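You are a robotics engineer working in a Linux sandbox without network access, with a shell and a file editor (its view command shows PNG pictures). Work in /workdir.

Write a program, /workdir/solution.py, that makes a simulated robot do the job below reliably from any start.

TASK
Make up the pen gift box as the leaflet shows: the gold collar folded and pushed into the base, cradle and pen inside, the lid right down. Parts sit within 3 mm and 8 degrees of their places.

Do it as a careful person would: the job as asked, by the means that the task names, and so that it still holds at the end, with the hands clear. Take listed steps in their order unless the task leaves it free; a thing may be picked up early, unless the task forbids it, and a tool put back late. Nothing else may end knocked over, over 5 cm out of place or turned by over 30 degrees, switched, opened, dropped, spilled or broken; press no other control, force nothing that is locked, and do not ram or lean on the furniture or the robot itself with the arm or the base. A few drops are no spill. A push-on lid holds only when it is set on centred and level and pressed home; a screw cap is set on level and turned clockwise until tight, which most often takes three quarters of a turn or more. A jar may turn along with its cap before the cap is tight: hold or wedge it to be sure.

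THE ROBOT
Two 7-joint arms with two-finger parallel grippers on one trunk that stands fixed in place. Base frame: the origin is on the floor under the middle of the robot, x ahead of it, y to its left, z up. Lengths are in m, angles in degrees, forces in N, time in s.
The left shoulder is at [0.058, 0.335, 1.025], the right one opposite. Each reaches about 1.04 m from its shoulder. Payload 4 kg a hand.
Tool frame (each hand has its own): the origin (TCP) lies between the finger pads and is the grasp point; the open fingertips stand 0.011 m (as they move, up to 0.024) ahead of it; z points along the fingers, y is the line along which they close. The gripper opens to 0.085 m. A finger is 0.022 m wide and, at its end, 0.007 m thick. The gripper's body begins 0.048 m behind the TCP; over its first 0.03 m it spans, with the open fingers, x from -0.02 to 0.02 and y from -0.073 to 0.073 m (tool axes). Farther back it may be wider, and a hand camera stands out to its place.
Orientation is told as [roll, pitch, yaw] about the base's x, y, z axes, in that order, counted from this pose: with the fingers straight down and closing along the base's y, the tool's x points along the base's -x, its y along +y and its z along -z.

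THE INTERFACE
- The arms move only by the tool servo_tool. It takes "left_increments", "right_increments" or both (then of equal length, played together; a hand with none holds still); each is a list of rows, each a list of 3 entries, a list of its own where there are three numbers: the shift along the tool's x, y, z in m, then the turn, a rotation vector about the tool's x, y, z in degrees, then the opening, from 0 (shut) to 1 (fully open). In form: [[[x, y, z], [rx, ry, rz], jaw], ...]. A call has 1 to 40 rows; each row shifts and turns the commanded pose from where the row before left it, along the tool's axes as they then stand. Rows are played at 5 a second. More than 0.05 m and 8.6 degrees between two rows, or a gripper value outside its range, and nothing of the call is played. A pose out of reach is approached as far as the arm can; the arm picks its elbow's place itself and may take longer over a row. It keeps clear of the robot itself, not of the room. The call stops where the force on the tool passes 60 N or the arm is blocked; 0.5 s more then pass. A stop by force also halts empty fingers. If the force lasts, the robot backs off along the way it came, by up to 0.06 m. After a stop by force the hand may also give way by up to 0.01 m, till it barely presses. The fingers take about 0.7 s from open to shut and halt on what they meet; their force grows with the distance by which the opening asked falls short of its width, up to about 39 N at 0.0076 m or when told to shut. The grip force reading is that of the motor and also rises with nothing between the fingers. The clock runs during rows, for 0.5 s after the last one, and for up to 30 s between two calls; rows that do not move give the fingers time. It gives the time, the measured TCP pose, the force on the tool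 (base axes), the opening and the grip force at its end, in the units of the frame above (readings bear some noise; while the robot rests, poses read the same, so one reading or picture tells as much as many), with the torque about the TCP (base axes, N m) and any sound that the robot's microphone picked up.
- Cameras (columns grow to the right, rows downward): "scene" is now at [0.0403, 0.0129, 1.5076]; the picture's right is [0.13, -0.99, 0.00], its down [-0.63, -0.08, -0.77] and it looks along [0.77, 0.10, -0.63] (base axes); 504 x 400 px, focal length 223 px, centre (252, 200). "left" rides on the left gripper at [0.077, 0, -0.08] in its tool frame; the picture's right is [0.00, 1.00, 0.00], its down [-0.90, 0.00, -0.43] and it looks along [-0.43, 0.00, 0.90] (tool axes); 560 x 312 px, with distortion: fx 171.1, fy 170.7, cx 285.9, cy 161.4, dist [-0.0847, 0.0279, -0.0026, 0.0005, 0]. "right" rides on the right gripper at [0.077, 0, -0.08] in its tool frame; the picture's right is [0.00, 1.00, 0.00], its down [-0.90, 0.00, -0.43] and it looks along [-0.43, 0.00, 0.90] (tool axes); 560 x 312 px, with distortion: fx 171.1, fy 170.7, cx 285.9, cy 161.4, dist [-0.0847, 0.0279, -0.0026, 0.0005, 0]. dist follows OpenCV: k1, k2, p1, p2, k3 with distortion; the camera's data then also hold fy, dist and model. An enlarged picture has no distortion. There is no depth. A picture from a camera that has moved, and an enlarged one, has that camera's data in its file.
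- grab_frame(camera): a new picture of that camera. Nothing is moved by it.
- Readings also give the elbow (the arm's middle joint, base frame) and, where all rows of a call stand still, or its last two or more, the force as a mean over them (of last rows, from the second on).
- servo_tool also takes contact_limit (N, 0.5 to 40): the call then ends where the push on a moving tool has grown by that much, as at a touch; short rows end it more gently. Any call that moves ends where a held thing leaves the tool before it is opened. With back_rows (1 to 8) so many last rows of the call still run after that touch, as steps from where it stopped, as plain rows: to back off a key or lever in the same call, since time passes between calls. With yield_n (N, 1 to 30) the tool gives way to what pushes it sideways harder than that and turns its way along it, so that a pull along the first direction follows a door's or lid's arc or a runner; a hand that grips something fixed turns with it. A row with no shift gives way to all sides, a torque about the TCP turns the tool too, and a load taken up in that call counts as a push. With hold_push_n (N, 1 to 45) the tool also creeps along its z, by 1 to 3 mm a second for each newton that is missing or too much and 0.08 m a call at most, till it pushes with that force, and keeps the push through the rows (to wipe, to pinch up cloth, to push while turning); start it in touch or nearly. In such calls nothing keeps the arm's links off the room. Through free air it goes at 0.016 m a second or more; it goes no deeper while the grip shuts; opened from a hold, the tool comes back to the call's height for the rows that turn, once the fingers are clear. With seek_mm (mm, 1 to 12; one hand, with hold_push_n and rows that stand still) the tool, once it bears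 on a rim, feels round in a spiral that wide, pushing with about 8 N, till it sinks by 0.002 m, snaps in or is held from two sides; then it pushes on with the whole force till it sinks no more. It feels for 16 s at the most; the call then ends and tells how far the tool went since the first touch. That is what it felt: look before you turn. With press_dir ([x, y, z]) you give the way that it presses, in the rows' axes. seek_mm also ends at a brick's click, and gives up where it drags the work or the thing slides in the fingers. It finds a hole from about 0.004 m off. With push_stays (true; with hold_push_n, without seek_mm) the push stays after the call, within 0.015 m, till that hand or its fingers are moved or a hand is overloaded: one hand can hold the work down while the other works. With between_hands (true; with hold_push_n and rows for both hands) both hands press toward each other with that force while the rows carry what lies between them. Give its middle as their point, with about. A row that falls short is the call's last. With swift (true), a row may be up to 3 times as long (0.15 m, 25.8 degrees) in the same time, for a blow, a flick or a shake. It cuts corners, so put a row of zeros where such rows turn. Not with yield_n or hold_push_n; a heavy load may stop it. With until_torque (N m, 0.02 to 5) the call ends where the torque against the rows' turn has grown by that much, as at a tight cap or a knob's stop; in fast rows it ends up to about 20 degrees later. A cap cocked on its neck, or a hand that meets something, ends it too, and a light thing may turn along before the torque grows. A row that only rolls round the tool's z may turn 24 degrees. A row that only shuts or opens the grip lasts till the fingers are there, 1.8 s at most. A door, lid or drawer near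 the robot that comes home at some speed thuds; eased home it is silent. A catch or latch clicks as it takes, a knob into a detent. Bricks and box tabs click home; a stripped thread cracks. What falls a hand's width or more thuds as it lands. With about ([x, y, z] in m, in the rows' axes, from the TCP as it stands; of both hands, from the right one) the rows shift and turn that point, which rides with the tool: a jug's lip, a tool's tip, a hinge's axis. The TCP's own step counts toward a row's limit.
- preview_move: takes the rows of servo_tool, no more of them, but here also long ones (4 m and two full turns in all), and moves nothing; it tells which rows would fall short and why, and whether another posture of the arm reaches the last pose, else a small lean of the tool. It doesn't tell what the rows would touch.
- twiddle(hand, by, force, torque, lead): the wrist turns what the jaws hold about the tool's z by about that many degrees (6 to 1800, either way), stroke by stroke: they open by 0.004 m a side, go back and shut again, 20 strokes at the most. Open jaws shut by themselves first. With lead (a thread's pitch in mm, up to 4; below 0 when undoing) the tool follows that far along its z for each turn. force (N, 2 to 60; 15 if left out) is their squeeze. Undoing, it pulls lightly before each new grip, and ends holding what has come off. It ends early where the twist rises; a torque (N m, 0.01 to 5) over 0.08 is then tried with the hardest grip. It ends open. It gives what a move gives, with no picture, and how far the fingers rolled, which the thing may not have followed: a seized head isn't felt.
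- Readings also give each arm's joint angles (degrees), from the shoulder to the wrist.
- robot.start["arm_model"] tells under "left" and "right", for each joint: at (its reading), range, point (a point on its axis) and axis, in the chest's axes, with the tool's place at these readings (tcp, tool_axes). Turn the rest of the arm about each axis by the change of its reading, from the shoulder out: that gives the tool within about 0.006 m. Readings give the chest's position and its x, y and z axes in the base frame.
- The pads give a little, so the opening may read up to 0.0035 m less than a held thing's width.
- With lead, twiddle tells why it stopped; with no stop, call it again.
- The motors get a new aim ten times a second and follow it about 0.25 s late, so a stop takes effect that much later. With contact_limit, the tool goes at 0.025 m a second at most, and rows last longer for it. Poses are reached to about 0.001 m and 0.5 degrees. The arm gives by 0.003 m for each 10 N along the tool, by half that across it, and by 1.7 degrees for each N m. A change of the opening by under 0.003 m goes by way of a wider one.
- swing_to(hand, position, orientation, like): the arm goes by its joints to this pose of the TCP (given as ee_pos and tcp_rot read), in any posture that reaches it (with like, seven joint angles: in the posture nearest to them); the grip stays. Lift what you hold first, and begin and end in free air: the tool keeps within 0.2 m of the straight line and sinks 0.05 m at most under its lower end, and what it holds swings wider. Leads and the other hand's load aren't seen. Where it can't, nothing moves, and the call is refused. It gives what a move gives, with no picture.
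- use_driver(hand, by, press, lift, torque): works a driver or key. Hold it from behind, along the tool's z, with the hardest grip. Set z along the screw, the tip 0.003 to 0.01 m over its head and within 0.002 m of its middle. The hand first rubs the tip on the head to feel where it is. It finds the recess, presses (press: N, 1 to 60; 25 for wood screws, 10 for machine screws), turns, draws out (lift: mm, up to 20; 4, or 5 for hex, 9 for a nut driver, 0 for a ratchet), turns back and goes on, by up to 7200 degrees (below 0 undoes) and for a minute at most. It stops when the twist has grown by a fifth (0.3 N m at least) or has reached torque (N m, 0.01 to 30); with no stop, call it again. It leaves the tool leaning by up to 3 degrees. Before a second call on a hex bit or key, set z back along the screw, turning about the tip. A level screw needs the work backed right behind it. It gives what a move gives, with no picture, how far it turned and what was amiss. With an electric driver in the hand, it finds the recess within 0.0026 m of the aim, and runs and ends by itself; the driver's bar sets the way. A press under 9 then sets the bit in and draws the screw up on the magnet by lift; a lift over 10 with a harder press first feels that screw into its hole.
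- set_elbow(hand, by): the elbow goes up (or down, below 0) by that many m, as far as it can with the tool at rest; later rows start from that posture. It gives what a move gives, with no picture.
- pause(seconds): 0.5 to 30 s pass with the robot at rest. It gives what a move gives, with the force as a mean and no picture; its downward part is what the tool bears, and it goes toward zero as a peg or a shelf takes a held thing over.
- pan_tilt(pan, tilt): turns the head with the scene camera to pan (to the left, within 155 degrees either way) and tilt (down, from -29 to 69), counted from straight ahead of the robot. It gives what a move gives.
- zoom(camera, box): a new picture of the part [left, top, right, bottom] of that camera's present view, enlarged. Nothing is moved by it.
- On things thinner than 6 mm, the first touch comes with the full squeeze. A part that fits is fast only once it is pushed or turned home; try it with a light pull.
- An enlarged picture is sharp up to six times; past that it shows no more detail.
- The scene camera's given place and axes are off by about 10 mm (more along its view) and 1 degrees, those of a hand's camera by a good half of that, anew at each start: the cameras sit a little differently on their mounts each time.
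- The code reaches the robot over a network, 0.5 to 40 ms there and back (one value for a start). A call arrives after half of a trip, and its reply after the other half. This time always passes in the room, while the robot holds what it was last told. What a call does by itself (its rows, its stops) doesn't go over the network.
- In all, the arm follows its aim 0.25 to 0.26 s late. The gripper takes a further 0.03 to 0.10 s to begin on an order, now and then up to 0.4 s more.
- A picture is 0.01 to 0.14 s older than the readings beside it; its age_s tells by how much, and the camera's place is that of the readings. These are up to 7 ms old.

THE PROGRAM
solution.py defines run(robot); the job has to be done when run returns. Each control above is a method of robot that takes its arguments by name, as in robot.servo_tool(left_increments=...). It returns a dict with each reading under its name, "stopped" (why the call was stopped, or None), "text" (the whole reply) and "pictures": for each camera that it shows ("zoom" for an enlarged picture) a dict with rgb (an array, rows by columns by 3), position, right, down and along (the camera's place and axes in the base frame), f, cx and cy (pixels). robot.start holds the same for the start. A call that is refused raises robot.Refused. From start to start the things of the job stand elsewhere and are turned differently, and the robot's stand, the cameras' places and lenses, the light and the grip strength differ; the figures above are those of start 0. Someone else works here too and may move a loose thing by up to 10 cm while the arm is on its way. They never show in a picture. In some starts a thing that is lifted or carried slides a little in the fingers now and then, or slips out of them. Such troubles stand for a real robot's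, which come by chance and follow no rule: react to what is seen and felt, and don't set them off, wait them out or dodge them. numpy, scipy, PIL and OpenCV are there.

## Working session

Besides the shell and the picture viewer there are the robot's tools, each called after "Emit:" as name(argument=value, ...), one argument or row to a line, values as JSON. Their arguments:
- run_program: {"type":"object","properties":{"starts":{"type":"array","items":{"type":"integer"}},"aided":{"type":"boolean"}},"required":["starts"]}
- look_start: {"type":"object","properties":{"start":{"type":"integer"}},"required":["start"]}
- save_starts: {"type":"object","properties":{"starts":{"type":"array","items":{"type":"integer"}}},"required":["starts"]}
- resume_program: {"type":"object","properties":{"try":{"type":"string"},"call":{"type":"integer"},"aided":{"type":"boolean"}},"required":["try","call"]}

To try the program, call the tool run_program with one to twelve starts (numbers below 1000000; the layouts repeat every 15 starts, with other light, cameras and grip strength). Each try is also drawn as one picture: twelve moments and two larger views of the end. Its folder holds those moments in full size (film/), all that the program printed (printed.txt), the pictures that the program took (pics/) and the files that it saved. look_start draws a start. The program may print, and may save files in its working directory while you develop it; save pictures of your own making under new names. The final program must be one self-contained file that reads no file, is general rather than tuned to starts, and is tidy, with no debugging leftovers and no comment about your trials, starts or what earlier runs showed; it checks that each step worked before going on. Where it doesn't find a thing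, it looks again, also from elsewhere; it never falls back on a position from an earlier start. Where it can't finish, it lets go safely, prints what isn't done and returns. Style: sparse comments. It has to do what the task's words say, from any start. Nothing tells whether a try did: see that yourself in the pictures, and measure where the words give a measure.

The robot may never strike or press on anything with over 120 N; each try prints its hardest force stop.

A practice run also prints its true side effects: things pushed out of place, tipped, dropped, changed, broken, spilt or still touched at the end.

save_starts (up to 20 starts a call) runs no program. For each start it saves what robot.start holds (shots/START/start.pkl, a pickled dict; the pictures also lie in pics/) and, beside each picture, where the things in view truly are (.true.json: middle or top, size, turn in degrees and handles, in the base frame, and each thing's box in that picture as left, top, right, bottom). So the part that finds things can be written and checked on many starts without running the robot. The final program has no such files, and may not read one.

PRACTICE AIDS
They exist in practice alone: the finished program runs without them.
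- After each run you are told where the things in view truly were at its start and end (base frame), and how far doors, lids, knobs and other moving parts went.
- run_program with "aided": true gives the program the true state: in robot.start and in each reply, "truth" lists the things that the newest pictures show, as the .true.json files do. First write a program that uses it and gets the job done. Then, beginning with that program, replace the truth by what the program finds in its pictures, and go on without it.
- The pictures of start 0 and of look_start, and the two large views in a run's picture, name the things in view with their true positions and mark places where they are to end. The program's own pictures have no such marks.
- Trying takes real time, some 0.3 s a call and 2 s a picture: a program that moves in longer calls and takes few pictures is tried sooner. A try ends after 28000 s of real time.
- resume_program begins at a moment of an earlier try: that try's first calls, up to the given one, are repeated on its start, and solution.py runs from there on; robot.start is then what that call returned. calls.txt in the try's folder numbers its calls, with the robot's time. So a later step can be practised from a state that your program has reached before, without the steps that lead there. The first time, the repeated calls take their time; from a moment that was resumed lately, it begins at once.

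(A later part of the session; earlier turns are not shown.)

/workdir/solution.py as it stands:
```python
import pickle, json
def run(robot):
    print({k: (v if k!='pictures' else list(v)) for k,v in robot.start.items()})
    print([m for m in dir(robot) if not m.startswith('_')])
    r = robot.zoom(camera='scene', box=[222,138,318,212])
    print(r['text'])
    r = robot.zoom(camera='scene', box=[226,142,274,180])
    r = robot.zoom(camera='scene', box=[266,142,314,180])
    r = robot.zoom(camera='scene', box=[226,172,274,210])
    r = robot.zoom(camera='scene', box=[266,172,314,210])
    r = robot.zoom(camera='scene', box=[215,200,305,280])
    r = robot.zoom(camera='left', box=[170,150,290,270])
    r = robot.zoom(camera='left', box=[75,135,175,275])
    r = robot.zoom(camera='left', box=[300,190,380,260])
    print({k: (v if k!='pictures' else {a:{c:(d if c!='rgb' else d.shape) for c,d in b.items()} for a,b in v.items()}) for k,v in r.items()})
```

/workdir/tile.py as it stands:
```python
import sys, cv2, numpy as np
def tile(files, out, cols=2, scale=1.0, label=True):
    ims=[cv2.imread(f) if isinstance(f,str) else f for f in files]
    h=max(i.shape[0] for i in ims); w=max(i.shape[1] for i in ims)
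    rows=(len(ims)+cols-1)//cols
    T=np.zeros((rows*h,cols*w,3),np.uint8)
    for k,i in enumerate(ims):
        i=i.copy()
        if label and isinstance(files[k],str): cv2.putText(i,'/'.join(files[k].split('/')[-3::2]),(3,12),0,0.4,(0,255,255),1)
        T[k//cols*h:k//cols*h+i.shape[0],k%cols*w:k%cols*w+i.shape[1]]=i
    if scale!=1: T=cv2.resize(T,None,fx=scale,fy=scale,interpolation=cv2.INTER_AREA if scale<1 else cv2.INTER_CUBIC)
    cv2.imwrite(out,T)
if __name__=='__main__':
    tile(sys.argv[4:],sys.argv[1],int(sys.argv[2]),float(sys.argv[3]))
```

View /tmp/a.png

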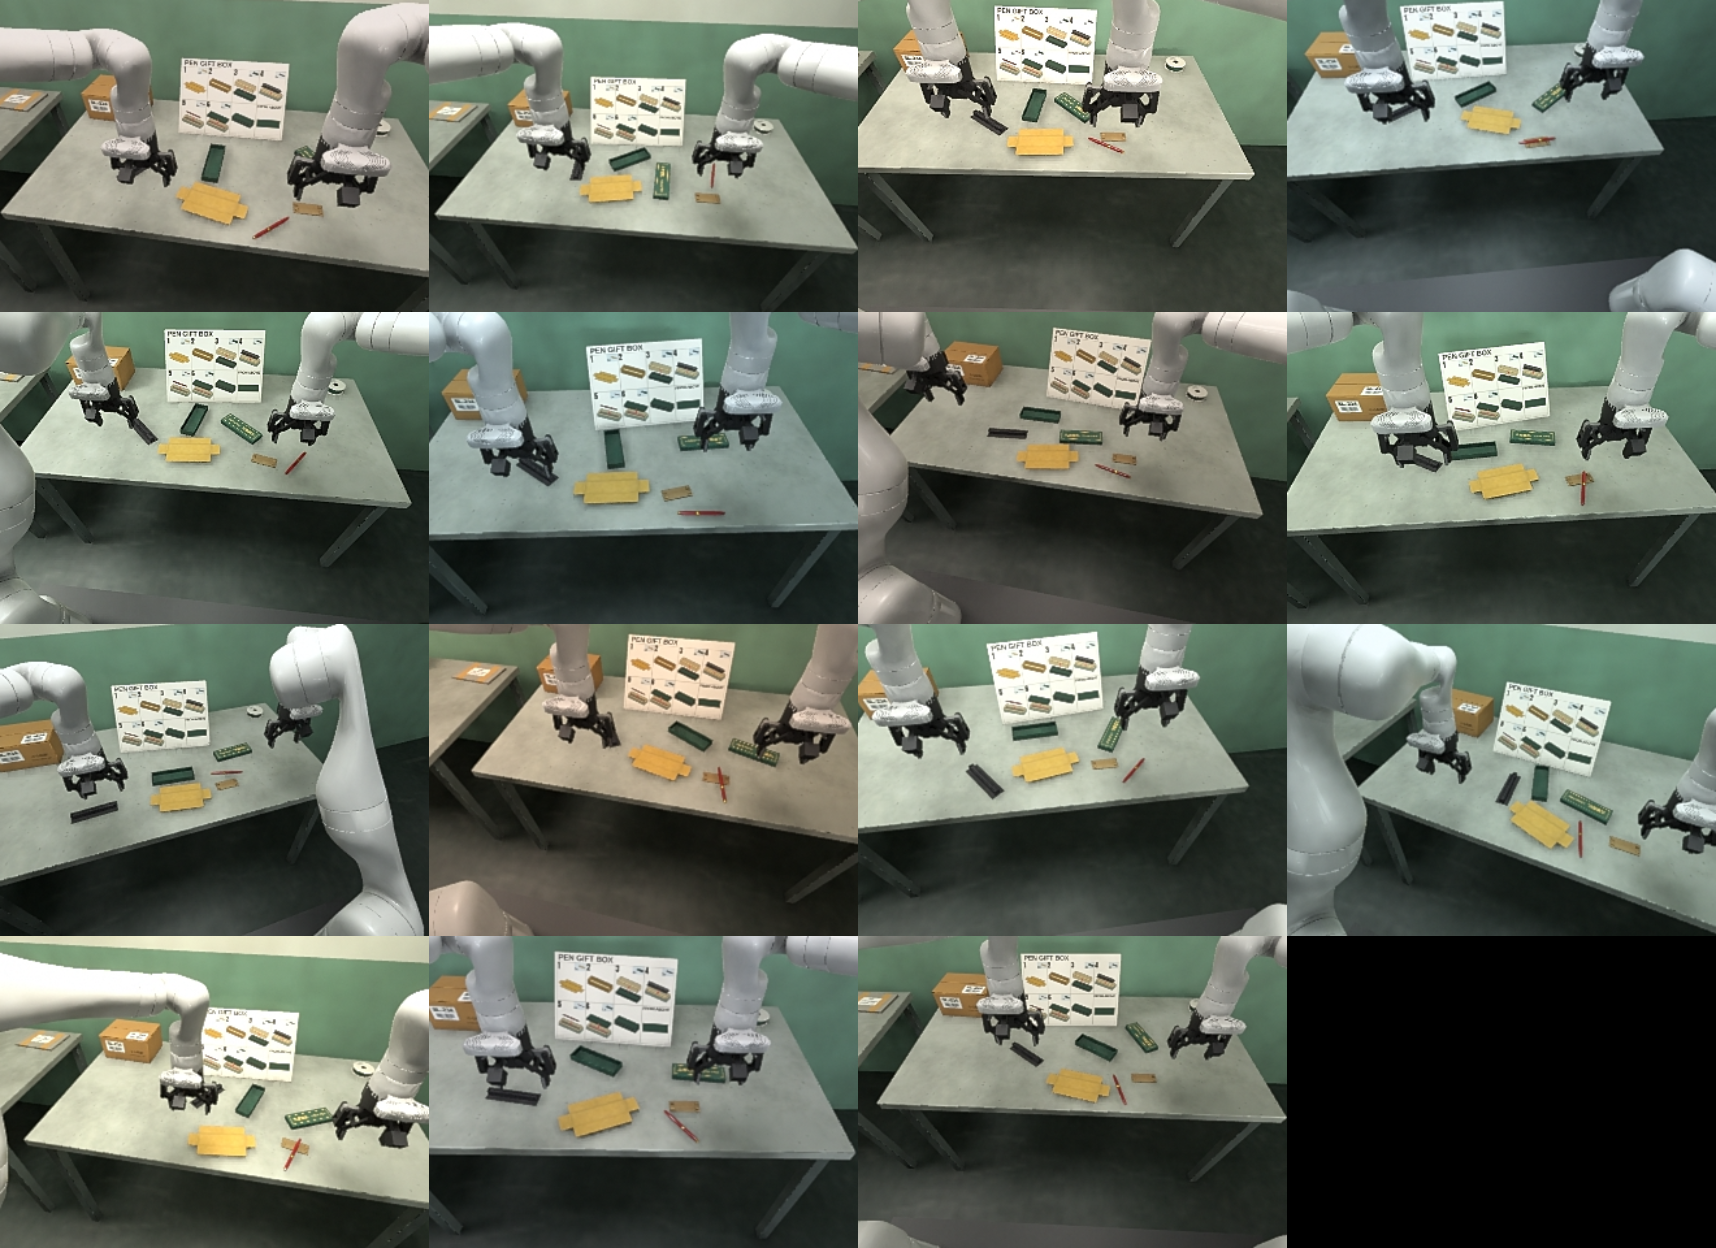

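View /tmp/b.png

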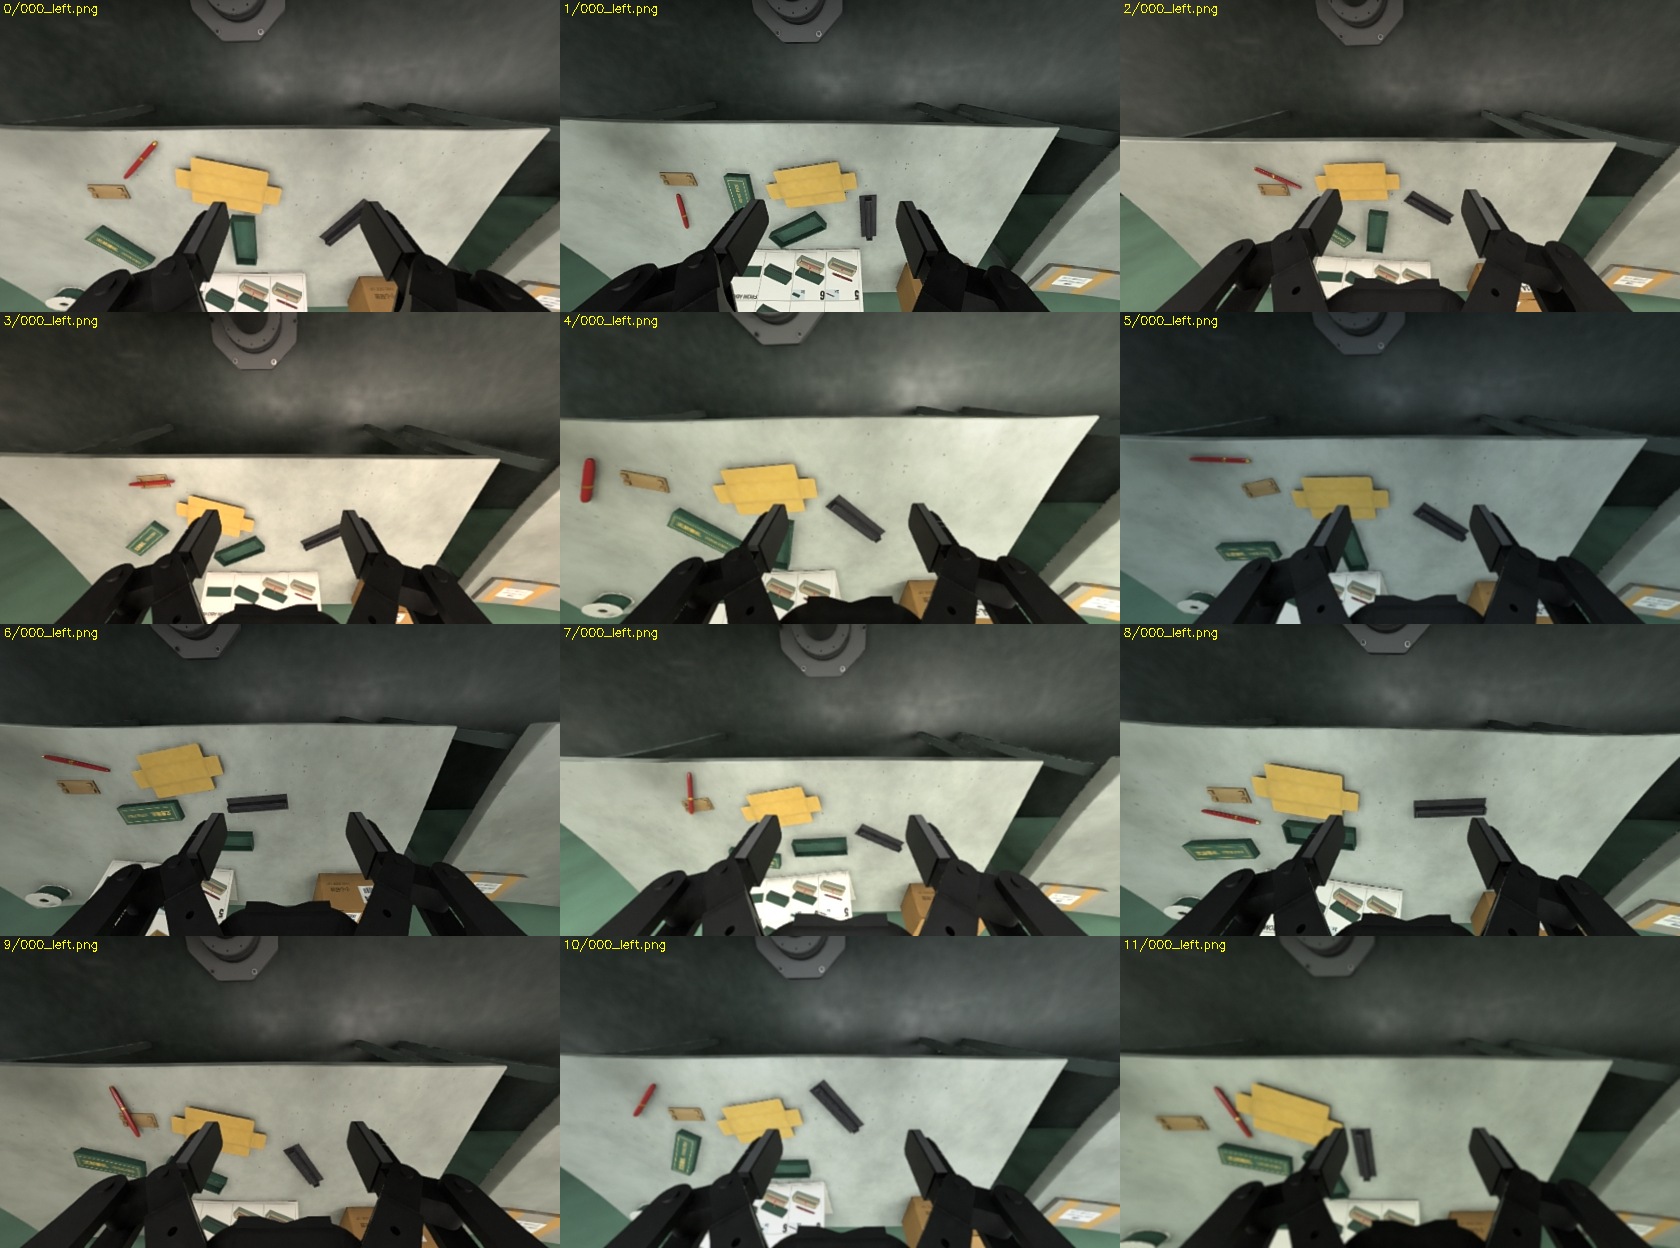

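```bash
cd /workdir; mkdir -p dev; cat > dev/base.py <<'EOF'
import numpy as np, cv2
from scipy.spatial.transform import Rotation as Rot
np.set_printoptions(precision=4, suppress=True, linewidth=160)
DOWN = np.diag([-1., 1., -1.])
def rpy(roll=0., pitch=0., yaw=0.):
    return Rot.from_euler('xyz', [roll, pitch, yaw], degrees=True).as_matrix() @ DOWN
def rz(a): return Rot.from_euler('z', a, degrees=True).as_matrix()
def rot(axis, a): return Rot.from_rotvec(np.asarray(axis, float)/np.linalg.norm(axis)*np.radians(a)).as_matrix()
class Arm:
    def __init__(s, bot, name):
        s.bot, s.name = bot, name
        s.sync(); s.jaw = min(1., bot.last[name+'_width']/0.085)
    def sync(s):
        s.p, s.R = s.pos, s.rot
    pos = property(lambda s: np.array(s.bot.last[s.name+'_ee_pos']))
    rot = property(lambda s: rpy(*s.bot.last[s.name+'_tcp_rot']))
    force = property(lambda s: np.array(s.bot.last[s.name+'_ft_force']))
    torque = property(lambda s: np.array(s.bot.last[s.name+'_torque']))
    width = property(lambda s: s.bot.last[s.name+'_width'])
    grip = property(lambda s: s.bot.last[s.name+'_gripper_force'])
    joints = property(lambda s: s.bot.last[s.name+'_joint angles'])
    def rows(s, way, step=0.04, turn=8., ):
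        rows = []; p, R, j = s.p, s.R, s.jaw
        for w in way:
            p1 = p if w[0] is None else np.asarray(w[0], float)
            R1 = R if w[1] is None else w[1]
            j1 = j if w[2] is None else w[2]
            rv = Rot.from_matrix(R.T @ R1).as_rotvec()
            n = int(max(1, np.ceil(np.linalg.norm(p1-p)/step-1e-6), np.ceil(np.degrees(np.linalg.norm(rv))/turn-1e-6), w[3] if len(w) > 3 else 1))
            for k in range(n):
                Rk = R @ Rot.from_rotvec(rv*k/n).as_matrix()
                rows.append([(Rk.T @ (p1-p)/n).tolist(), np.degrees(rv/n).tolist(), float(np.clip(j+(j1-j)*(k+1)/n, 0, 1))])
            p, R, j = p1, R1, j1
        return rows, (p, R, j)
    def path(s, way, step=0.04, turn=8., **kw):
        rows, end = s.rows(way, step, turn)
        for i in range(0, len(rows), 40):
            r = s.bot.call('servo_tool', **{s.name+'_increments': rows[i:i+40]}, **kw)
            if r['stopped']:
                print('  stopped:', r['stopped']); s.sync(); s.jaw = rows[i:i+40][-1][2]
                return r
        s.p, s.R, s.jaw = end
        return r
    def go(s, p=None, R=None, jaw=None, n=1, **kw):
        return s.path([(p, R, jaw, n)], **kw)
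    def show(s, tag=''):
        e = Rot.from_matrix(s.rot @ s.R.T).as_rotvec(degrees=True)
        print(f'[{s.bot.n}] {tag} {s.name} pos', s.pos, 'err mm', np.round((s.pos-s.p)*1e3, 1), 'rot err', np.round(e, 1), 'F', s.force, 'T', s.torque, 'w', s.width, 'g', s.grip)
class Bot:
    def __init__(s, robot):
        s.robot = robot; s.last = dict(robot.start); s.n = 0; s.truth = {}
        s.note(robot.start)
        s.L, s.Rt = Arm(s, 'left'), Arm(s, 'right')
    def note(s, r):
        for o in r.get('truth') or []: s.truth[o['name']] = o
    def call(s, f, **kw):
        r = getattr(s.robot, f)(**kw); s.n += 1
        s.last.update(r); s.note(r)
        for k in r:
            if 'sound' in k or 'heard' in k: print('   ', k, r[k])
        return r
    def zoom(s, cam, pic, P, half):
        d = np.asarray(P)-pic['position']
        u = pic['cx']+pic['f']*d@pic['right']/(d@pic['along']); v = pic['cy']+pic['f']*d@pic['down']/(d@pic['along'])
        h, w = pic['rgb'].shape[:2]
        hw = half; hh = half*h/w
        u = np.clip(u, hw, w-hw); v = np.clip(v, hh, h-hh)
        return s.call('zoom', camera=cam, box=[int(u-hw), int(v-hh), int(u+hw), int(v+hh)])['pictures']['zoom']
    def grab(s, cam):
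        return s.call('grab_frame', camera=cam)['pictures'][cam]
    def walls(s):
        return {k.split()[3]: o['now'] for k, o in s.truth.items() if 'wall' in k}
EOF
cat > dev/e1.py <<'EOF'
def run(robot):
    b = Bot(robot); L, R = b.L, b.Rt
    T = b.truth
    c = np.array(T['gold card collar']['centre'])
    r = L.go([0.40, 0.12, 0.9], rpy(0, -60, 0)); L.show(); print(r['text']); print(list(r), list(r['pictures']))
    r = L.go([0.40, 0.10, 0.775]); L.show()
    pic = b.grab('left')
    b.zoom('left', pic, c, 90)
    b.zoom('left', pic, c, 50)
    L.go([0.40, 0.10, 0.95]); 
    for name in ['velvet pen cradle', 'pen box base', 'gold card collar']:
        o = T[name]; c = np.array(o['centre'])
        yaw = (o['yaw']+90+90) % 180-90
        Rm = rpy(0, 0, yaw)
        L.go(c+[0, 0, 0.09], Rm); L.show(name)
        pic = b.grab('left')
        b.zoom('left', pic, c, 110)
        L.go(c+[0, 0, 0.15])
    L.go([0.45, 0.35, 1.0], rpy())
    for name in ['pen box lid', 'pen rest', 'lacquer pen']:
        o = T[name]; c = np.array(o['centre'])
        yaw = (o['yaw']+90+90) % 180-90
        Rm = rpy(0, 0, yaw)
        R.go(c+[0, 0, 0.09], Rm); R.show(name)
        pic = b.grab('right')
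        b.zoom('right', pic, c, 110)
        R.go(c+[0, 0, 0.15])
EOF
cat dev/base.py dev/e1.py > solution.py
```

```text
(no output)
```

Emit:
run_program(
  starts=[0],
  aided=true,
)

```text
start 0: the program ran to its end; ended at 34 s after 31 calls; force stops 0; side effects: none; picture: runs/003_start0/film.png
truly, at the start (base frame, m): pen box base middle [0.802, 0.118, 0.752], turned 177.0 degrees; gold card collar middle [0.627, 0.102, 0.753], turned -102.0 degrees; velvet pen cradle middle [0.744, 0.383, 0.751], turned 143.0 degrees; lacquer pen middle [0.565, -0.086, 0.746], turned 129.0 degrees; pen box lid middle [0.849, -0.25, 0.75], turned 36.0 degrees; gold card collar front wall middle [0.586, 0.111, 0.753], turned to -0.0 degrees (shut 90.0, open 0.0); gold card collar left wall middle [0.648, 0.198, 0.753], turned to -0.0 degrees (shut 90.0, open 0.0); gold card collar back wall middle [0.668, 0.093, 0.753], turned to -0.0 degrees (shut 90.0, open 0.0); gold card collar right wall middle [0.605, 0.006, 0.753], turned to -0.0 degrees (shut 90.0, open 0.0); pen rest middle [0.65, -0.2, 0.745], turned -90.0 degrees
truly, at the end (base frame, m): pen box base middle [0.802, 0.118, 0.752], turned 177.0 degrees; gold card collar middle [0.627, 0.102, 0.753], turned -102.0 degrees; velvet pen cradle middle [0.744, 0.383, 0.751], turned 143.0 degrees; lacquer pen middle [0.565, -0.086, 0.746], turned 129.0 degrees; pen box lid middle [0.849, -0.25, 0.75], turned 36.0 degrees; gold card collar right wall middle [0.605, 0.006, 0.753], turned to -0.0 degrees (shut 90.0, open 0.0); pen rest middle [0.65, -0.2, 0.745], turned -90.0 degrees; gold card collar left wall middle [0.648, 0.198, 0.753], turned to -0.0 degrees (shut 90.0, open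 0.0); gold card collar front wall middle [0.586, 0.111, 0.753], turned to -0.0 degrees (shut 90.0, open 0.0); gold card collar back wall middle [0.668, 0.093, 0.753], turned to -0.0 degrees (shut 90.0, open 0.0)
truly, parts that move: gold card collar front wall turns from 90 (shut) to 0 (open) degrees: -0 at the start, -0 to -0 on the way, -0 at the end; gold card collar left wall turns from 90 (shut) to 0 (open) degrees: -0 at the start, -0 to -0 on the way, -0 at the end; gold card collar back wall turns from 90 (shut) to 0 (open) degrees: -0 at the start, -0 to -0 on the way, -0 at the end; gold card collar right wall turns from 90 (shut) to 0 (open) degrees: -0 at the start, -0 to -0 on the way, -0 at the end
.1
left_ee_pos: [0.4117, 0.1336, 0.9117]
left_tcp_rot: [0.2, -52.3, -0.2]
left_ft_force: [0.4, 0.0, 0.1]
left_torque: [0.0, -0.03, -0.02]
left_width: 0.0852
left_gripper_force: 0.0
left_joint angles: [14.7, 47.1, -70.5, 144.8, 101.1, 92.4, 24.1]
left_elbow: [0.357, 0.2639, 1.3161]
left hand out of reach, approached as far as the arm can: row 8 (row 8: joint 4 at its end (1 is at the shoulder); short by 0.021 m and 8.0 degrees)
right_ee_pos: [0.4375, -0.1416, 1.0603]
right_tcp_rot: [0.1, -0.1, -0.1]
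right_ft_force: [0.3, 0.0, 0.7]
right_torque: [0.02, -0.04, 0.03]
right_width: 0.0851
right_gripper_force: 0.1
right_joint angles: [-1.5, 19.9, -39.6, 84.5, 12.7, 80.1, 141.3]
right_elbow: [0.1996, -0.3386, 1.4228]
left joints allow a turn about the tool's z of: [150.0, -200.0]
chest position: [-0.0, 0.0, 1.025]
chest axes: [[1.0, 0.0, 0.0], [0.0, 1.0, 0.0], [0.0, 0.0, 1.0]]
head pan, tilt: [7.6, 39.3]
['stopped', 'text', 'clock', 'left_ee_pos', 'left_tcp_rot', 'left_ft_force', 'left_torque', 'left_width', 'left_gripper_force', 'left_joint angles', 'left_elbow', 'left hand out of reach, approached as far as the arm can', 'right_ee_pos', 'right_tcp_rot', 'right_ft_force', 'right_torque', 'right_width', 'right_gripper_force', 'right_joint angles', 'right_elbow', "left joints allow a turn about the tool's z of", 'chest position', 'chest axes', 'head pan, tilt', 'truth', 'pictures'] []
[2]  left pos [0.4091 0.1266 0.881 ] err mm [  9.1  26.6 106. ] rot err [0.2 7.6 0.2] F [-0.3  0.1  0.3] T [-0.02 -0.01 -0.02] w 0.0852 g 0.0
[7] velvet pen cradle left pos [0.7391 0.3995 0.9065] err mm [-4.9 16.5 65.5] rot err [ 1.2  5.3 -1.6] F [ 0.   0.2 -0.8] T [0.   0.02 0.04] w 0.0852 g 0.1
[11] pen box base left pos [0.7474 0.3415 0.9007] err mm [-54.6 223.5  58.7] rot err [  0.2   4.8 -28.5] F [-0.5  0.7  0.5] T [-0.01  0.02  0.02] w 0.0852 g 0.0
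[15] gold card collar left pos [0.5873 0.4098 0.8695] err mm [-39.7 307.8  26.5] rot err [  0.5   4.3 -24.4] F [-0.1 -0.5  0.4] T [ 0.02  0.04 -0.04] w 0.0852 g 0.0
[20] pen box lid right pos [ 0.7697 -0.2306  0.8814] err mm [-79.3  19.4  41.4] rot err [-0.2 -0.1 10.1] F [ 0.2  0.  -0.1] T [0.02 0.   0.01] w 0.0851 g 0.0
[24] pen rest right pos [ 0.5649 -0.2166  0.8343] err mm [-85.1 -16.6  -0.7] rot err [ 0.2 -0.8 10.4] F [ 0.6 -0.7  1. ] T [0.01 0.03 0.  ] w 0.0851 g 0.1
[28] lacquer pen right pos [ 0.46   -0.1198  0.8332] err mm [-105.   -33.8   -2.8] rot err [-0.2 -0.7 10.5] F [-0.7 -0.3 -0.3] T [ 0.01  0.01 -0.02] w 0.0851 g 0.1
```

```bash
cd /workdir; ls runs/003_start0/pics/*.png; python3 tile.py /tmp/a.png 3 1 runs/003_start0/pics/0[0-9][1-9]_*.png runs/003_start0/pics/0[1-9]0_*.png; grep -c . runs/003_start0/printed.txt
```

```text
runs/003_start0/pics/000_left.png
runs/003_start0/pics/000_right.png
runs/003_start0/pics/000_scene.png
runs/003_start0/pics/004_left.png
runs/003_start0/pics/005_zoom.png
runs/003_start0/pics/006_zoom.png
runs/003_start0/pics/010_left.png
runs/003_start0/pics/011_zoom.png
runs/003_start0/pics/014_left.png
runs/003_start0/pics/015_zoom.png
runs/003_start0/pics/019_left.png
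runs/003_start0/pics/020_zoom.png
runs/003_start0/pics/025_right.png
runs/003_start0/pics/026_zoom.png
runs/003_start0/pics/030_right.png
runs/003_start0/pics/031_zoom.png
runs/003_start0/pics/034_right.png
runs/003_start0/pics/035_zoom.png
31
```

View /tmp/a.png

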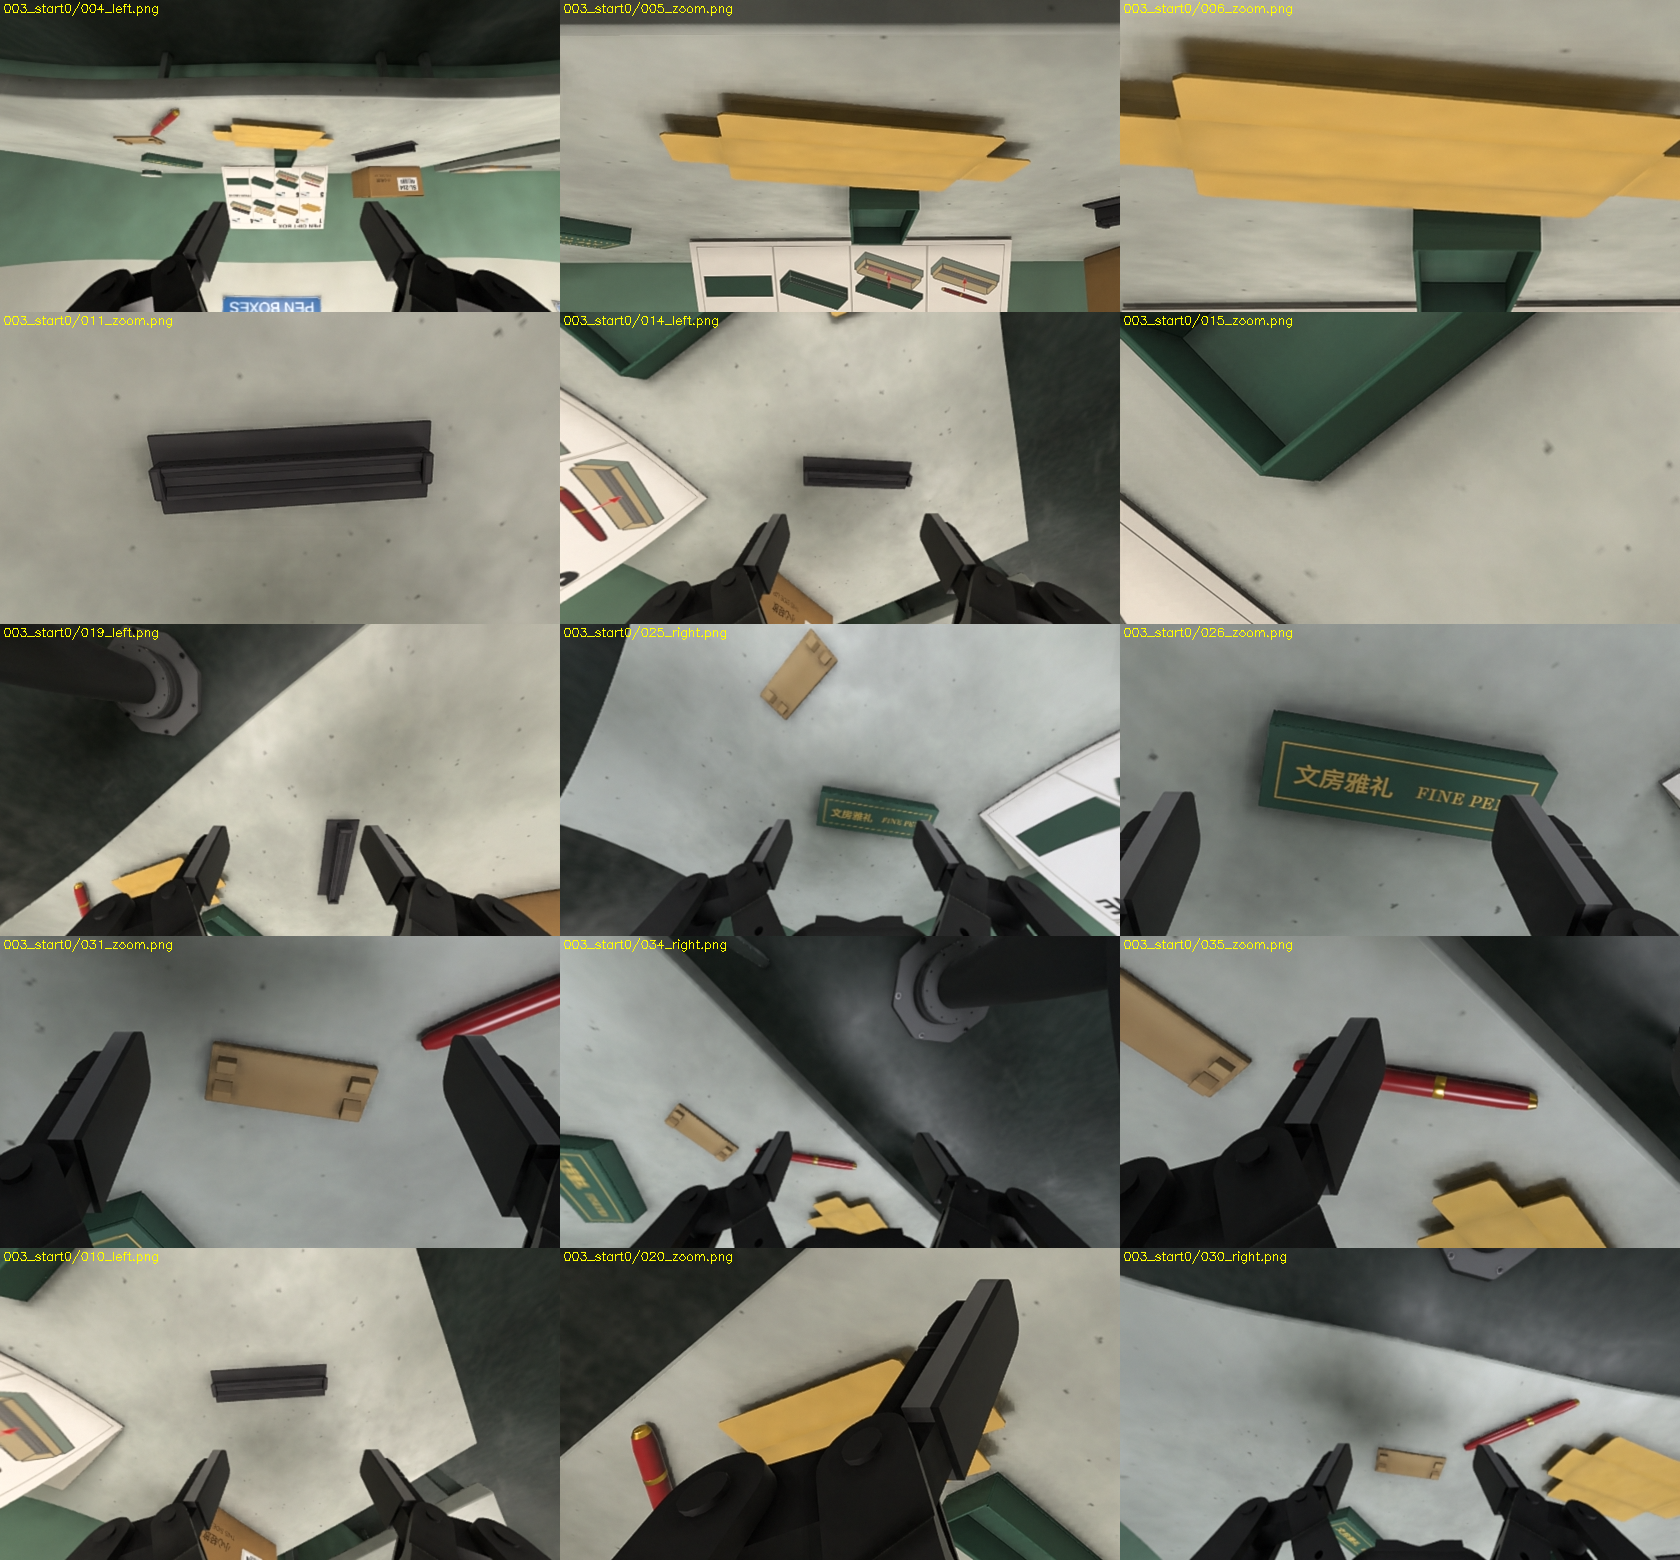

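```bash
cd /workdir; cat > dev/kin.py <<'EOF'
class Kin:
    def __init__(s, m, chest):
        s.q0 = np.radians(m['at']); s.lo, s.hi = np.radians(m['range']).T
        s.pt = np.array(m['point'])+chest; s.ax = np.array(m['axis']); s.ax /= np.linalg.norm(s.ax, axis=1)[:, None]
        s.tcp = np.array(m['tcp'])+chest; s.R = np.array(m['tool_axes']).T
    def fk(s, q):
        Rs = Rot.from_rotvec(s.ax*(q-s.q0)[:, None]).as_matrix()
        R = np.eye(3); t = np.zeros(3); P = []; A = []
        for i in range(7):
            P.append(R@s.pt[i]+t); A.append(R@s.ax[i])
            t = t+R@(s.pt[i]-Rs[i]@s.pt[i]); R = R@Rs[i]
        return R@s.tcp+t, R@s.R, np.array(P), np.array(A)
    def ik(s, p, R, q, it=40):
        q = np.array(q, float)
        for _ in range(it):
            p1, R1, P, A = s.fk(q)
            e = np.r_[p-p1, 0.3*Rot.from_matrix(R@R1.T).as_rotvec()]
            if np.linalg.norm(e) < 2e-4: break
            J = np.r_[np.cross(A, p1-P).T, 0.3*A.T]
            for _ in range(2):
                dq = J.T@np.linalg.solve(J@J.T+1e-4*np.eye(6), e)
                bad = ((q+dq > s.hi) | (q+dq < s.lo)); J[:, bad] = 0
                if not bad.any(): break
            q = np.clip(q+dq*min(1, 0.3/max(1e-9, np.abs(dq).max())), s.lo, s.hi)
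        return q, np.linalg.norm(e)
EOF
cat dev/base.py dev/kin.py > /tmp/k.py; cat >> /tmp/k.py <<'EOF'
import pickle
st=pickle.load(open('shots/0/start.pkl','rb'))
for h in ['left','right']:
    k=Kin(st['arm_model'][h],np.array(st['chest position']))
    print(np.linalg.norm(np.diff(k.pt,axis=0),axis=1), np.linalg.norm(k.pt[3]-k.pt[1]), np.linalg.norm(k.pt[5]-k.pt[3]), np.linalg.norm(k.tcp-k.pt[5]))
k=Kin(st['arm_model']['left'],np.array(st['chest position']))
print(k.fk(np.radians([14.7, 47.1, -70.5, 144.8, 101.1, 92.4, 24.1]))[0])
for y in [-0.2,-0.1,0,0.1,0.2,0.3,0.4]:
    q=k.q0
    for x in np.arange(0.45,0.9,0.01):
        q1,e=k.ik(np.array([x,y,0.76]),rpy(),q,100)
        if e>1e-3: break
        q=q1
    print(y,x-0.01,np.degrees(q).round())
for s in range(15):
    st=pickle.load(open(f'shots/{s}/start.pkl','rb'))
    print(st['left_joint angles'],st['right_joint angles'], st['arm_model']['left']['point'][1],st['pictures']['left']['f'],st['pictures']['right']['f'],st['pictures']['scene']['f'],st['pictures']['left']['dist'], st['pictures']['left']['rgb'].shape)
print(st['pictures']['left'].keys())
EOF
python3 /tmp/k.py
```

```text
[0.1285 0.2105 0.2105 0.2086 0.1059 0.1675] 0.42081855947664676 0.3144105914246529 0.3095000646203488
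[0.1285 0.2105 0.2105 0.2085 0.106  0.1675] 0.4207937380712788 0.3144601723589173 0.30950042003202505
[0.4115 0.1338 0.9118]
-0.2 0.56 [ 43.  83. -39.  13.  38.  87. 129.]
-0.1 0.6500000000000001 [ 33.  84. -39.  11.  39.  88. 140.]
0 0.7100000000000002 [ 24.  83. -39.  12.  39.  87. 149.]
0.1 0.7500000000000002 [ 15.  82. -39.  15.  39.  86. 156.]
0.2 0.7800000000000002 [  8.  84. -39.   8.  39.  89. 167.]
0.3 0.7900000000000003 [ -0.  84. -40.  10.  39.  88. 174.]
0.4 0.7800000000000002 [-12.  85. -74.  18.  74.  90. 175.]
[-22.5, 30.8, -54.9, 90.2, 26.0, 72.7, 143.6] [-1.5, 19.9, -39.6, 84.4, 12.7, 80.1, 141.3] [0.0579, 0.335, 0.0] 171.1 171.1 223.0 [-0.0847  0.0279 -0.0026  0.0005  0.    ] (312, 560, 3)
[-8.2, 21.2, -29.2, 84.8, 10.5, 76.7, 158.2] [-5.6, 32.2, -44.8, 76.3, 22.5, 80.3, 141.6] [0.0592, 0.3353, 0.0] 171.1 171.1 191.5 [-0.0847  0.0279 -0.0026  0.0005  0.    ] (312, 560, 3)
[-31.0, 36.6, -78.0, 81.5, 35.7, 89.7, 135.7] [17.0, 21.9, -22.0, 75.4, 8.1, 84.3, 141.6] [0.0572, 0.3346, 0.0] 171.1 171.1 211.9 [-0.0847  0.0279 -0.0026  0.0005  0.    ] (312, 560, 3)
[-12.8, 19.9, -51.3, 87.1, 15.6, 80.5, 140.6] [-37.1, 34.5, -78.8, 85.6, 33.8, 87.2, 138.8] [0.0588, 0.3352, 0.0] 171.1 171.1 197.7 [-0.0847  0.0279 -0.0026  0.0005  0.    ] (312, 560, 3)
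[27.1, 29.2, 42.6, 87.1, -20.3, 71.7, -161.6] [-7.8, 34.4, -46.2, 82.8, 25.2, 73.5, 139.5] [0.0624, 0.3348, 0.0] 171.1 171.1 202.2 [-0.0847  0.0279 -0.0026  0.0005  0.    ] (312, 560, 3)
[-11.2, 24.5, -35.3, 88.8, 14.6, 71.4, 153.8] [-12.8, 29.1, -49.0, 77.2, 21.7, 83.1, 144.9] [0.059, 0.3353, 0.0] 171.1 171.1 236.3 [-0.0847  0.0279 -0.0026  0.0005  0.    ] (312, 560, 3)
[15.4, 30.5, 51.9, 75.6, -23.7, 84.9, -145.4] [5.7, 34.7, -34.7, 72.1, 19.3, 78.9, 140.8] [0.0614, 0.3352, 0.0] 171.1 171.1 196.2 [-0.0847  0.0279 -0.0026  0.0005  0.    ] (312, 560, 3)
[7.5, 20.2, -30.7, 79.9, 10.3, 82.6, 142.0] [-40.1, 36.6, -82.4, 88.8, 36.3, 86.4, 136.9] [0.0607, 0.3353, 0.0] 171.1 171.1 221.5 [-0.0847  0.0279 -0.0026  0.0005  0.    ] (312, 560, 3)
[7.8, 34.9, -30.6, 74.4, 17.5, 75.3, 141.8] [13.4, 37.1, 51.1, 75.6, -28.5, 80.3, -143.5] [0.0607, 0.3353, 0.0] 171.1 171.1 188.9 [-0.0847  0.0279 -0.0026  0.0005  0.    ] (312, 560, 3)
[-29.3, 29.3, -60.1, 91.3, 26.1, 74.8, 145.4] [-15.9, 31.1, -52.7, 81.9, 24.7, 79.1, 142.5] [0.0574, 0.3347, 0.0] 171.1 171.1 205.8 [-0.0847  0.0279 -0.0026  0.0005  0.    ] (312, 560, 3)
[-5.5, 21.6, -26.8, 84.2, 9.8, 76.4, 158.0] [-26.2, 32.2, -67.8, 79.3, 29.6, 87.6, 140.5] [0.0595, 0.3353, 0.0] 171.1 171.1 214.7 [-0.0847  0.0279 -0.0026  0.0005  0.    ] (312, 560, 3)
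[22.4, 25.1, 40.9, 92.1, -17.3, 69.3, -157.9] [-9.9, 33.4, -46.8, 84.2, 24.8, 73.1, 140.6] [0.062, 0.335, 0.0] 171.1 171.1 214.7 [-0.0847  0.0279 -0.0026  0.0005  0.    ] (312, 560, 3)
[3.6, 31.2, -29.0, 80.0, 15.3, 72.6, 146.4] [-27.1, 26.7, -54.6, 91.0, 22.4, 74.0, 149.1] [0.0603, 0.3354, 0.0] 171.1 171.1 196.1 [-0.0847  0.0279 -0.0026  0.0005  0.    ] (312, 560, 3)
[-18.7, 27.8, -48.6, 87.5, 21.3, 74.3, 147.6] [-9.3, 31.5, -45.7, 81.2, 22.6, 76.7, 142.7] [0.0583, 0.3351, 0.0] 171.1 171.1 252.4 [-0.0847  0.0279 -0.0026  0.0005  0.    ] (312, 560, 3)
[-4.9, 31.9, -44.5, 73.9, 21.9, 82.6, 142.1] [-31.3, 39.7, -60.5, 82.6, 34.7, 77.6, 149.2] [0.0595, 0.3354, 0.0] 171.1 171.1 195.3 [-0.0847  0.0279 -0.0026  0.0005  0.    ] (312, 560, 3)
dict_keys(['position', 'right', 'down', 'along', 'f', 'cx', 'cy', 'fy', 'dist', 'model', 'age_s', 'rgb'])
```

```bash
cd /workdir; cat > dev/base.py <<'EOF'
import numpy as np, cv2
from scipy.spatial.transform import Rotation as Rot
np.set_printoptions(precision=4, suppress=True, linewidth=160)
DOWN = np.diag([-1., 1., -1.])
Z = np.array([0, 0, 1.])
def rpy(roll=0., pitch=0., yaw=0.):
    return Rot.from_euler('xyz', [roll, pitch, yaw], degrees=True).as_matrix() @ DOWN
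def rz(a): return Rot.from_euler('z', a, degrees=True).as_matrix()
def unit(v): v = np.asarray(v, float); return v/np.linalg.norm(v)
def rot(axis, a): return Rot.from_rotvec(unit(axis)*np.radians(a)).as_matrix()
def frame(z, x):
    z = unit(z); x = unit(np.asarray(x, float)-z*(z@x)); return np.c_[x, np.cross(z, x), z]
def hdir(a): return np.array([np.cos(np.radians(a)), np.sin(np.radians(a)), 0])
class Kin:
    def __init__(s, m, chest):
        s.q0 = np.radians(m['at']); s.lo, s.hi = np.radians(m['range']).T
        s.lo[6], s.hi[6] = -99, 99
        s.pt = np.array(m['point'])+chest; s.ax = np.array(m['axis']); s.ax /= np.linalg.norm(s.ax, axis=1)[:, None]
        s.tcp = np.array(m['tcp'])+chest; s.R = np.array(m['tool_axes']).T
    def fk(s, q):
        Rs = Rot.from_rotvec(s.ax*(q-s.q0)[:, None]).as_matrix()
        R = np.eye(3); t = np.zeros(3); P = []; A = []
        for i in range(7):
            P.append(R@s.pt[i]+t); A.append(R@s.ax[i])
            t = t+R@(s.pt[i]-Rs[i]@s.pt[i]); R = R@Rs[i]
        return R@s.tcp+t, R@s.R, np.array(P), np.array(A)
    def ik(s, p, R, q, it=40):
        q = np.array(q, float)
        for _ in range(it):
            p1, R1, P, A = s.fk(q)
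            e = np.r_[p-p1, 0.3*Rot.from_matrix(R@R1.T).as_rotvec()]
            if np.linalg.norm(e) < 5e-4: break
            J = np.r_[np.cross(A, p1-P).T, 0.3*A.T]
            for _ in range(2):
                dq = J.T@np.linalg.solve(J@J.T+1e-4*np.eye(6), e)
                bad = ((q+dq > s.hi) | (q+dq < s.lo)); J[:, bad] = 0
                if not bad.any(): break
            q = np.clip(q+dq*min(1, 0.3/max(1e-9, np.abs(dq).max())), s.lo, s.hi)
        return q, np.linalg.norm(e)
class Arm:
    def __init__(s, bot, name):
        s.bot, s.name = bot, name
        s.kin = Kin(bot.last['arm_model'][name], np.array(bot.last['chest position']))
        s.sync(); s.jaw = min(1., bot.last[name+'_width']/0.085)
    def sync(s):
        s.p, s.R = s.pos, s.rot
    pos = property(lambda s: np.array(s.bot.last[s.name+'_ee_pos']))
    rot = property(lambda s: rpy(*s.bot.last[s.name+'_tcp_rot']))
    force = property(lambda s: np.array(s.bot.last[s.name+'_ft_force']))
    torque = property(lambda s: np.array(s.bot.last[s.name+'_torque']))
    width = property(lambda s: s.bot.last[s.name+'_width'])
    grip = property(lambda s: s.bot.last[s.name+'_gripper_force'])
    joints = property(lambda s: s.bot.last[s.name+'_joint angles'])
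    def rows(s, way, step=0.04, turn=8., ):
        rows = []; p, R, j = s.p, s.R, s.jaw
        for w in way:
            p1 = p if w[0] is None else np.asarray(w[0], float)
            R1 = R if w[1] is None else w[1]
            j1 = j if w[2] is None else w[2]
            rv = Rot.from_matrix(R.T @ R1).as_rotvec()
            n = int(max(1, np.ceil(np.linalg.norm(p1-p)/step-1e-6), np.ceil(np.degrees(np.linalg.norm(rv))/turn-1e-6), w[3] if len(w) > 3 else 1))
            for k in range(n):
                Rk = R @ Rot.from_rotvec(rv*k/n).as_matrix()
                rows.append([(Rk.T @ (p1-p)/n).tolist(), np.degrees(rv/n).tolist(), float(np.clip(j+(j1-j)*(k+1)/n, 0, 1))])
            p, R, j = p1, R1, j1
        return rows, (p, R, j)
    def path(s, way, step=0.04, turn=8., **kw):
        rows, end = s.rows(way, step, turn)
        for i in range(0, len(rows), 40):
            r = s.bot.call('servo_tool', **{s.name+'_increments': rows[i:i+40]}, **kw)
            short = [k+': '+str(r[k]) for k in r if 'out of reach' in k]
            if r['stopped'] or short:
                print('  stopped:', r['stopped'], short); s.sync(); s.jaw = rows[i:i+40][-1][2]
                return r
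        s.p, s.R, s.jaw = end
        return r
    def go(s, p=None, R=None, jaw=None, n=1, **kw):
        return s.path([(p, R, jaw, n)], **kw)
    def plan(s, p, R):
        p = np.asarray(p, float)
        c = np.cross(s.R[:, 2], R[:, 2]); ang = np.arctan2(np.linalg.norm(c), s.R[:, 2]@R[:, 2])
        sw = c/max(1e-9, np.linalg.norm(c))*ang
        M = (Rot.from_rotvec(sw).as_matrix()@s.R).T@R
        phi = np.degrees(np.arctan2(M[1, 0], M[0, 0]))
        def pose(t, phi): return s.p+(p-s.p)*t, Rot.from_rotvec(sw*t).as_matrix()@s.R@rz(phi*t)
        q = np.radians(s.joints)
        for t in np.linspace(0, 1, 7)[1:]: q, e = s.kin.ik(*pose(t, phi), q)
        sign = np.sign(s.kin.ax[6]@s.kin.R[:, 2])
        k = np.round(q[6]/(2*np.pi)); q[6] -= k*2*np.pi; phi -= k*360*sign
        n = int(max(1, np.ceil(np.linalg.norm(p-s.p)/0.04), np.ceil(np.hypot(np.degrees(ang), phi)/8.)))
        return [(*pose((i+1)/n, phi), None) for i in range(n)], np.degrees(q), e
    def travel(s, p, R, jaw=None):
        way, q, e = s.plan(p, R)
        way[0] = (*way[0][:2], jaw)
        r = s.path(way, step=0.05, turn=8.5)
        print('   travel predicted', q.round(), round(e, 4), 'got', s.joints)
        return r
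    def fix(s):
        p, R = s.p, s.R
        s.sync(); s.go(p, R, n=2)
    def show(s, tag=''):
        e = Rot.from_matrix(s.rot @ s.R.T).as_rotvec(degrees=True)
        print(f'[{s.bot.n}] {tag} {s.name[0]} pos', s.pos, 'err', np.round((s.pos-s.p)*1e3, 1), 'rot', np.round(e, 1), 'F', s.force, 'T', s.torque, 'w', s.width, 'g', s.grip)
class Bot:
    def __init__(s, robot, model=None):
        s.robot = robot; s.last = dict(robot.start); s.n = 0; s.truth = {}
        s.last.setdefault('arm_model', model)
        s.note(robot.start)
        s.L, s.Rt = Arm(s, 'left'), Arm(s, 'right')
    def note(s, r):
        for o in r.get('truth') or []: s.truth[o['name']] = o
    def call(s, f, **kw):
        r = getattr(s.robot, f)(**kw); s.n += 1
        s.last.update(r); s.note(r)
        for k in r:
            if 'sound' in k or 'heard' in k or 'microph' in k: print('   ', k, r[k])
        return r
    def zoom(s, cam, pic, P, half):
        d = np.asarray(P)-pic['position']
        u = pic['cx']+pic['f']*d@pic['right']/(d@pic['along']); v = pic['cy']+pic['f']*d@pic['down']/(d@pic['along'])
        h, w = pic['rgb'].shape[:2]
        hw = half; hh = half*h/w
        u = np.clip(u, hw, w-hw); v = np.clip(v, hh, h-hh)
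        return s.call('zoom', camera=cam, box=[int(u-hw), int(v-hh), int(u+hw), int(v+hh)])['pictures']['zoom']
    def peek(s, arm, P, half=70):
        pic = dict(position=arm.pos+arm.rot@[0.077, 0, -0.08], right=arm.rot[:, 1], down=arm.rot@[-0.902, 0, -0.431], along=arm.rot@[-0.431, 0, 0.902], f=171, cx=286, cy=161, rgb=np.zeros((312, 560)))
        return s.zoom(arm.name, pic, P, half)
    def grab(s, cam):
        return s.call('grab_frame', camera=cam)['pictures'][cam]
    def walls(s):
        return {k.split()[3]: o['now'] for k, o in s.truth.items() if 'wall' in k}
    def tell(s, *names):
        for n in names:
            for k, o in s.truth.items():
                if k.endswith(n): print('    ', n, o['centre'], 'yaw', o.get('yaw'), 'tilt', o.get('tilt'), o.get('foot_top_z'), s.walls() if n == 'collar' else '')
EOF
cat > dev/e2.py <<'EOF'
def run(robot):
    b = Bot(robot); L, R = b.L, b.Rt
    T = b.truth
    o = T['gold card collar']; c = np.array(o['centre'])
    u = hdir(o['yaw']); v = np.cross(Z, u)
    R.travel([0.40, -0.1, 0.95], frame([0.6, 0.8, 0], [0, 0, -1])); R.show()
    R.go([0.40, -0.1, 0.825]); R.show()
    pic = b.grab('right'); b.zoom('right', pic, c, 70)
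    # left: shut fingers press the floor
    L.travel(c+[0, 0, 0.06], frame(-Z, -u), 0); L.show()
    L.go(n=3); L.show()
    r = L.go(c+[0, 0, 0.0], contact_limit=3, step=0.004); L.show('touch'); print(r['text'])
    b.zoom('right', pic, c, 70)
    L.go(n=3); L.show('still')
    L.go(L.p-[0, 0, 0.002], n=2); L.show('2mm')
    L.go(n=3); L.show('still')
    L.go(n=3); L.show('still')
    L.go(L.p+[0, 0, 0.01], n=2); L.show('up')
    p = c-v*0.05+[0, 0, 0.035]
    L.go(p); L.show()
    for z in [0.026, 0.024, 0.022, 0.020, 0.018]:
        L.go(c-v*0.05+[0, 0, z]); L.show(z); b.tell('collar')
    b.zoom('right', pic, c, 70); b.tell('collar')
    L.go(p); b.zoom('right', pic, c, 70); b.tell('collar')
EOF
cat dev/base.py dev/e2.py > solution.py
```

```text
(no output)
```

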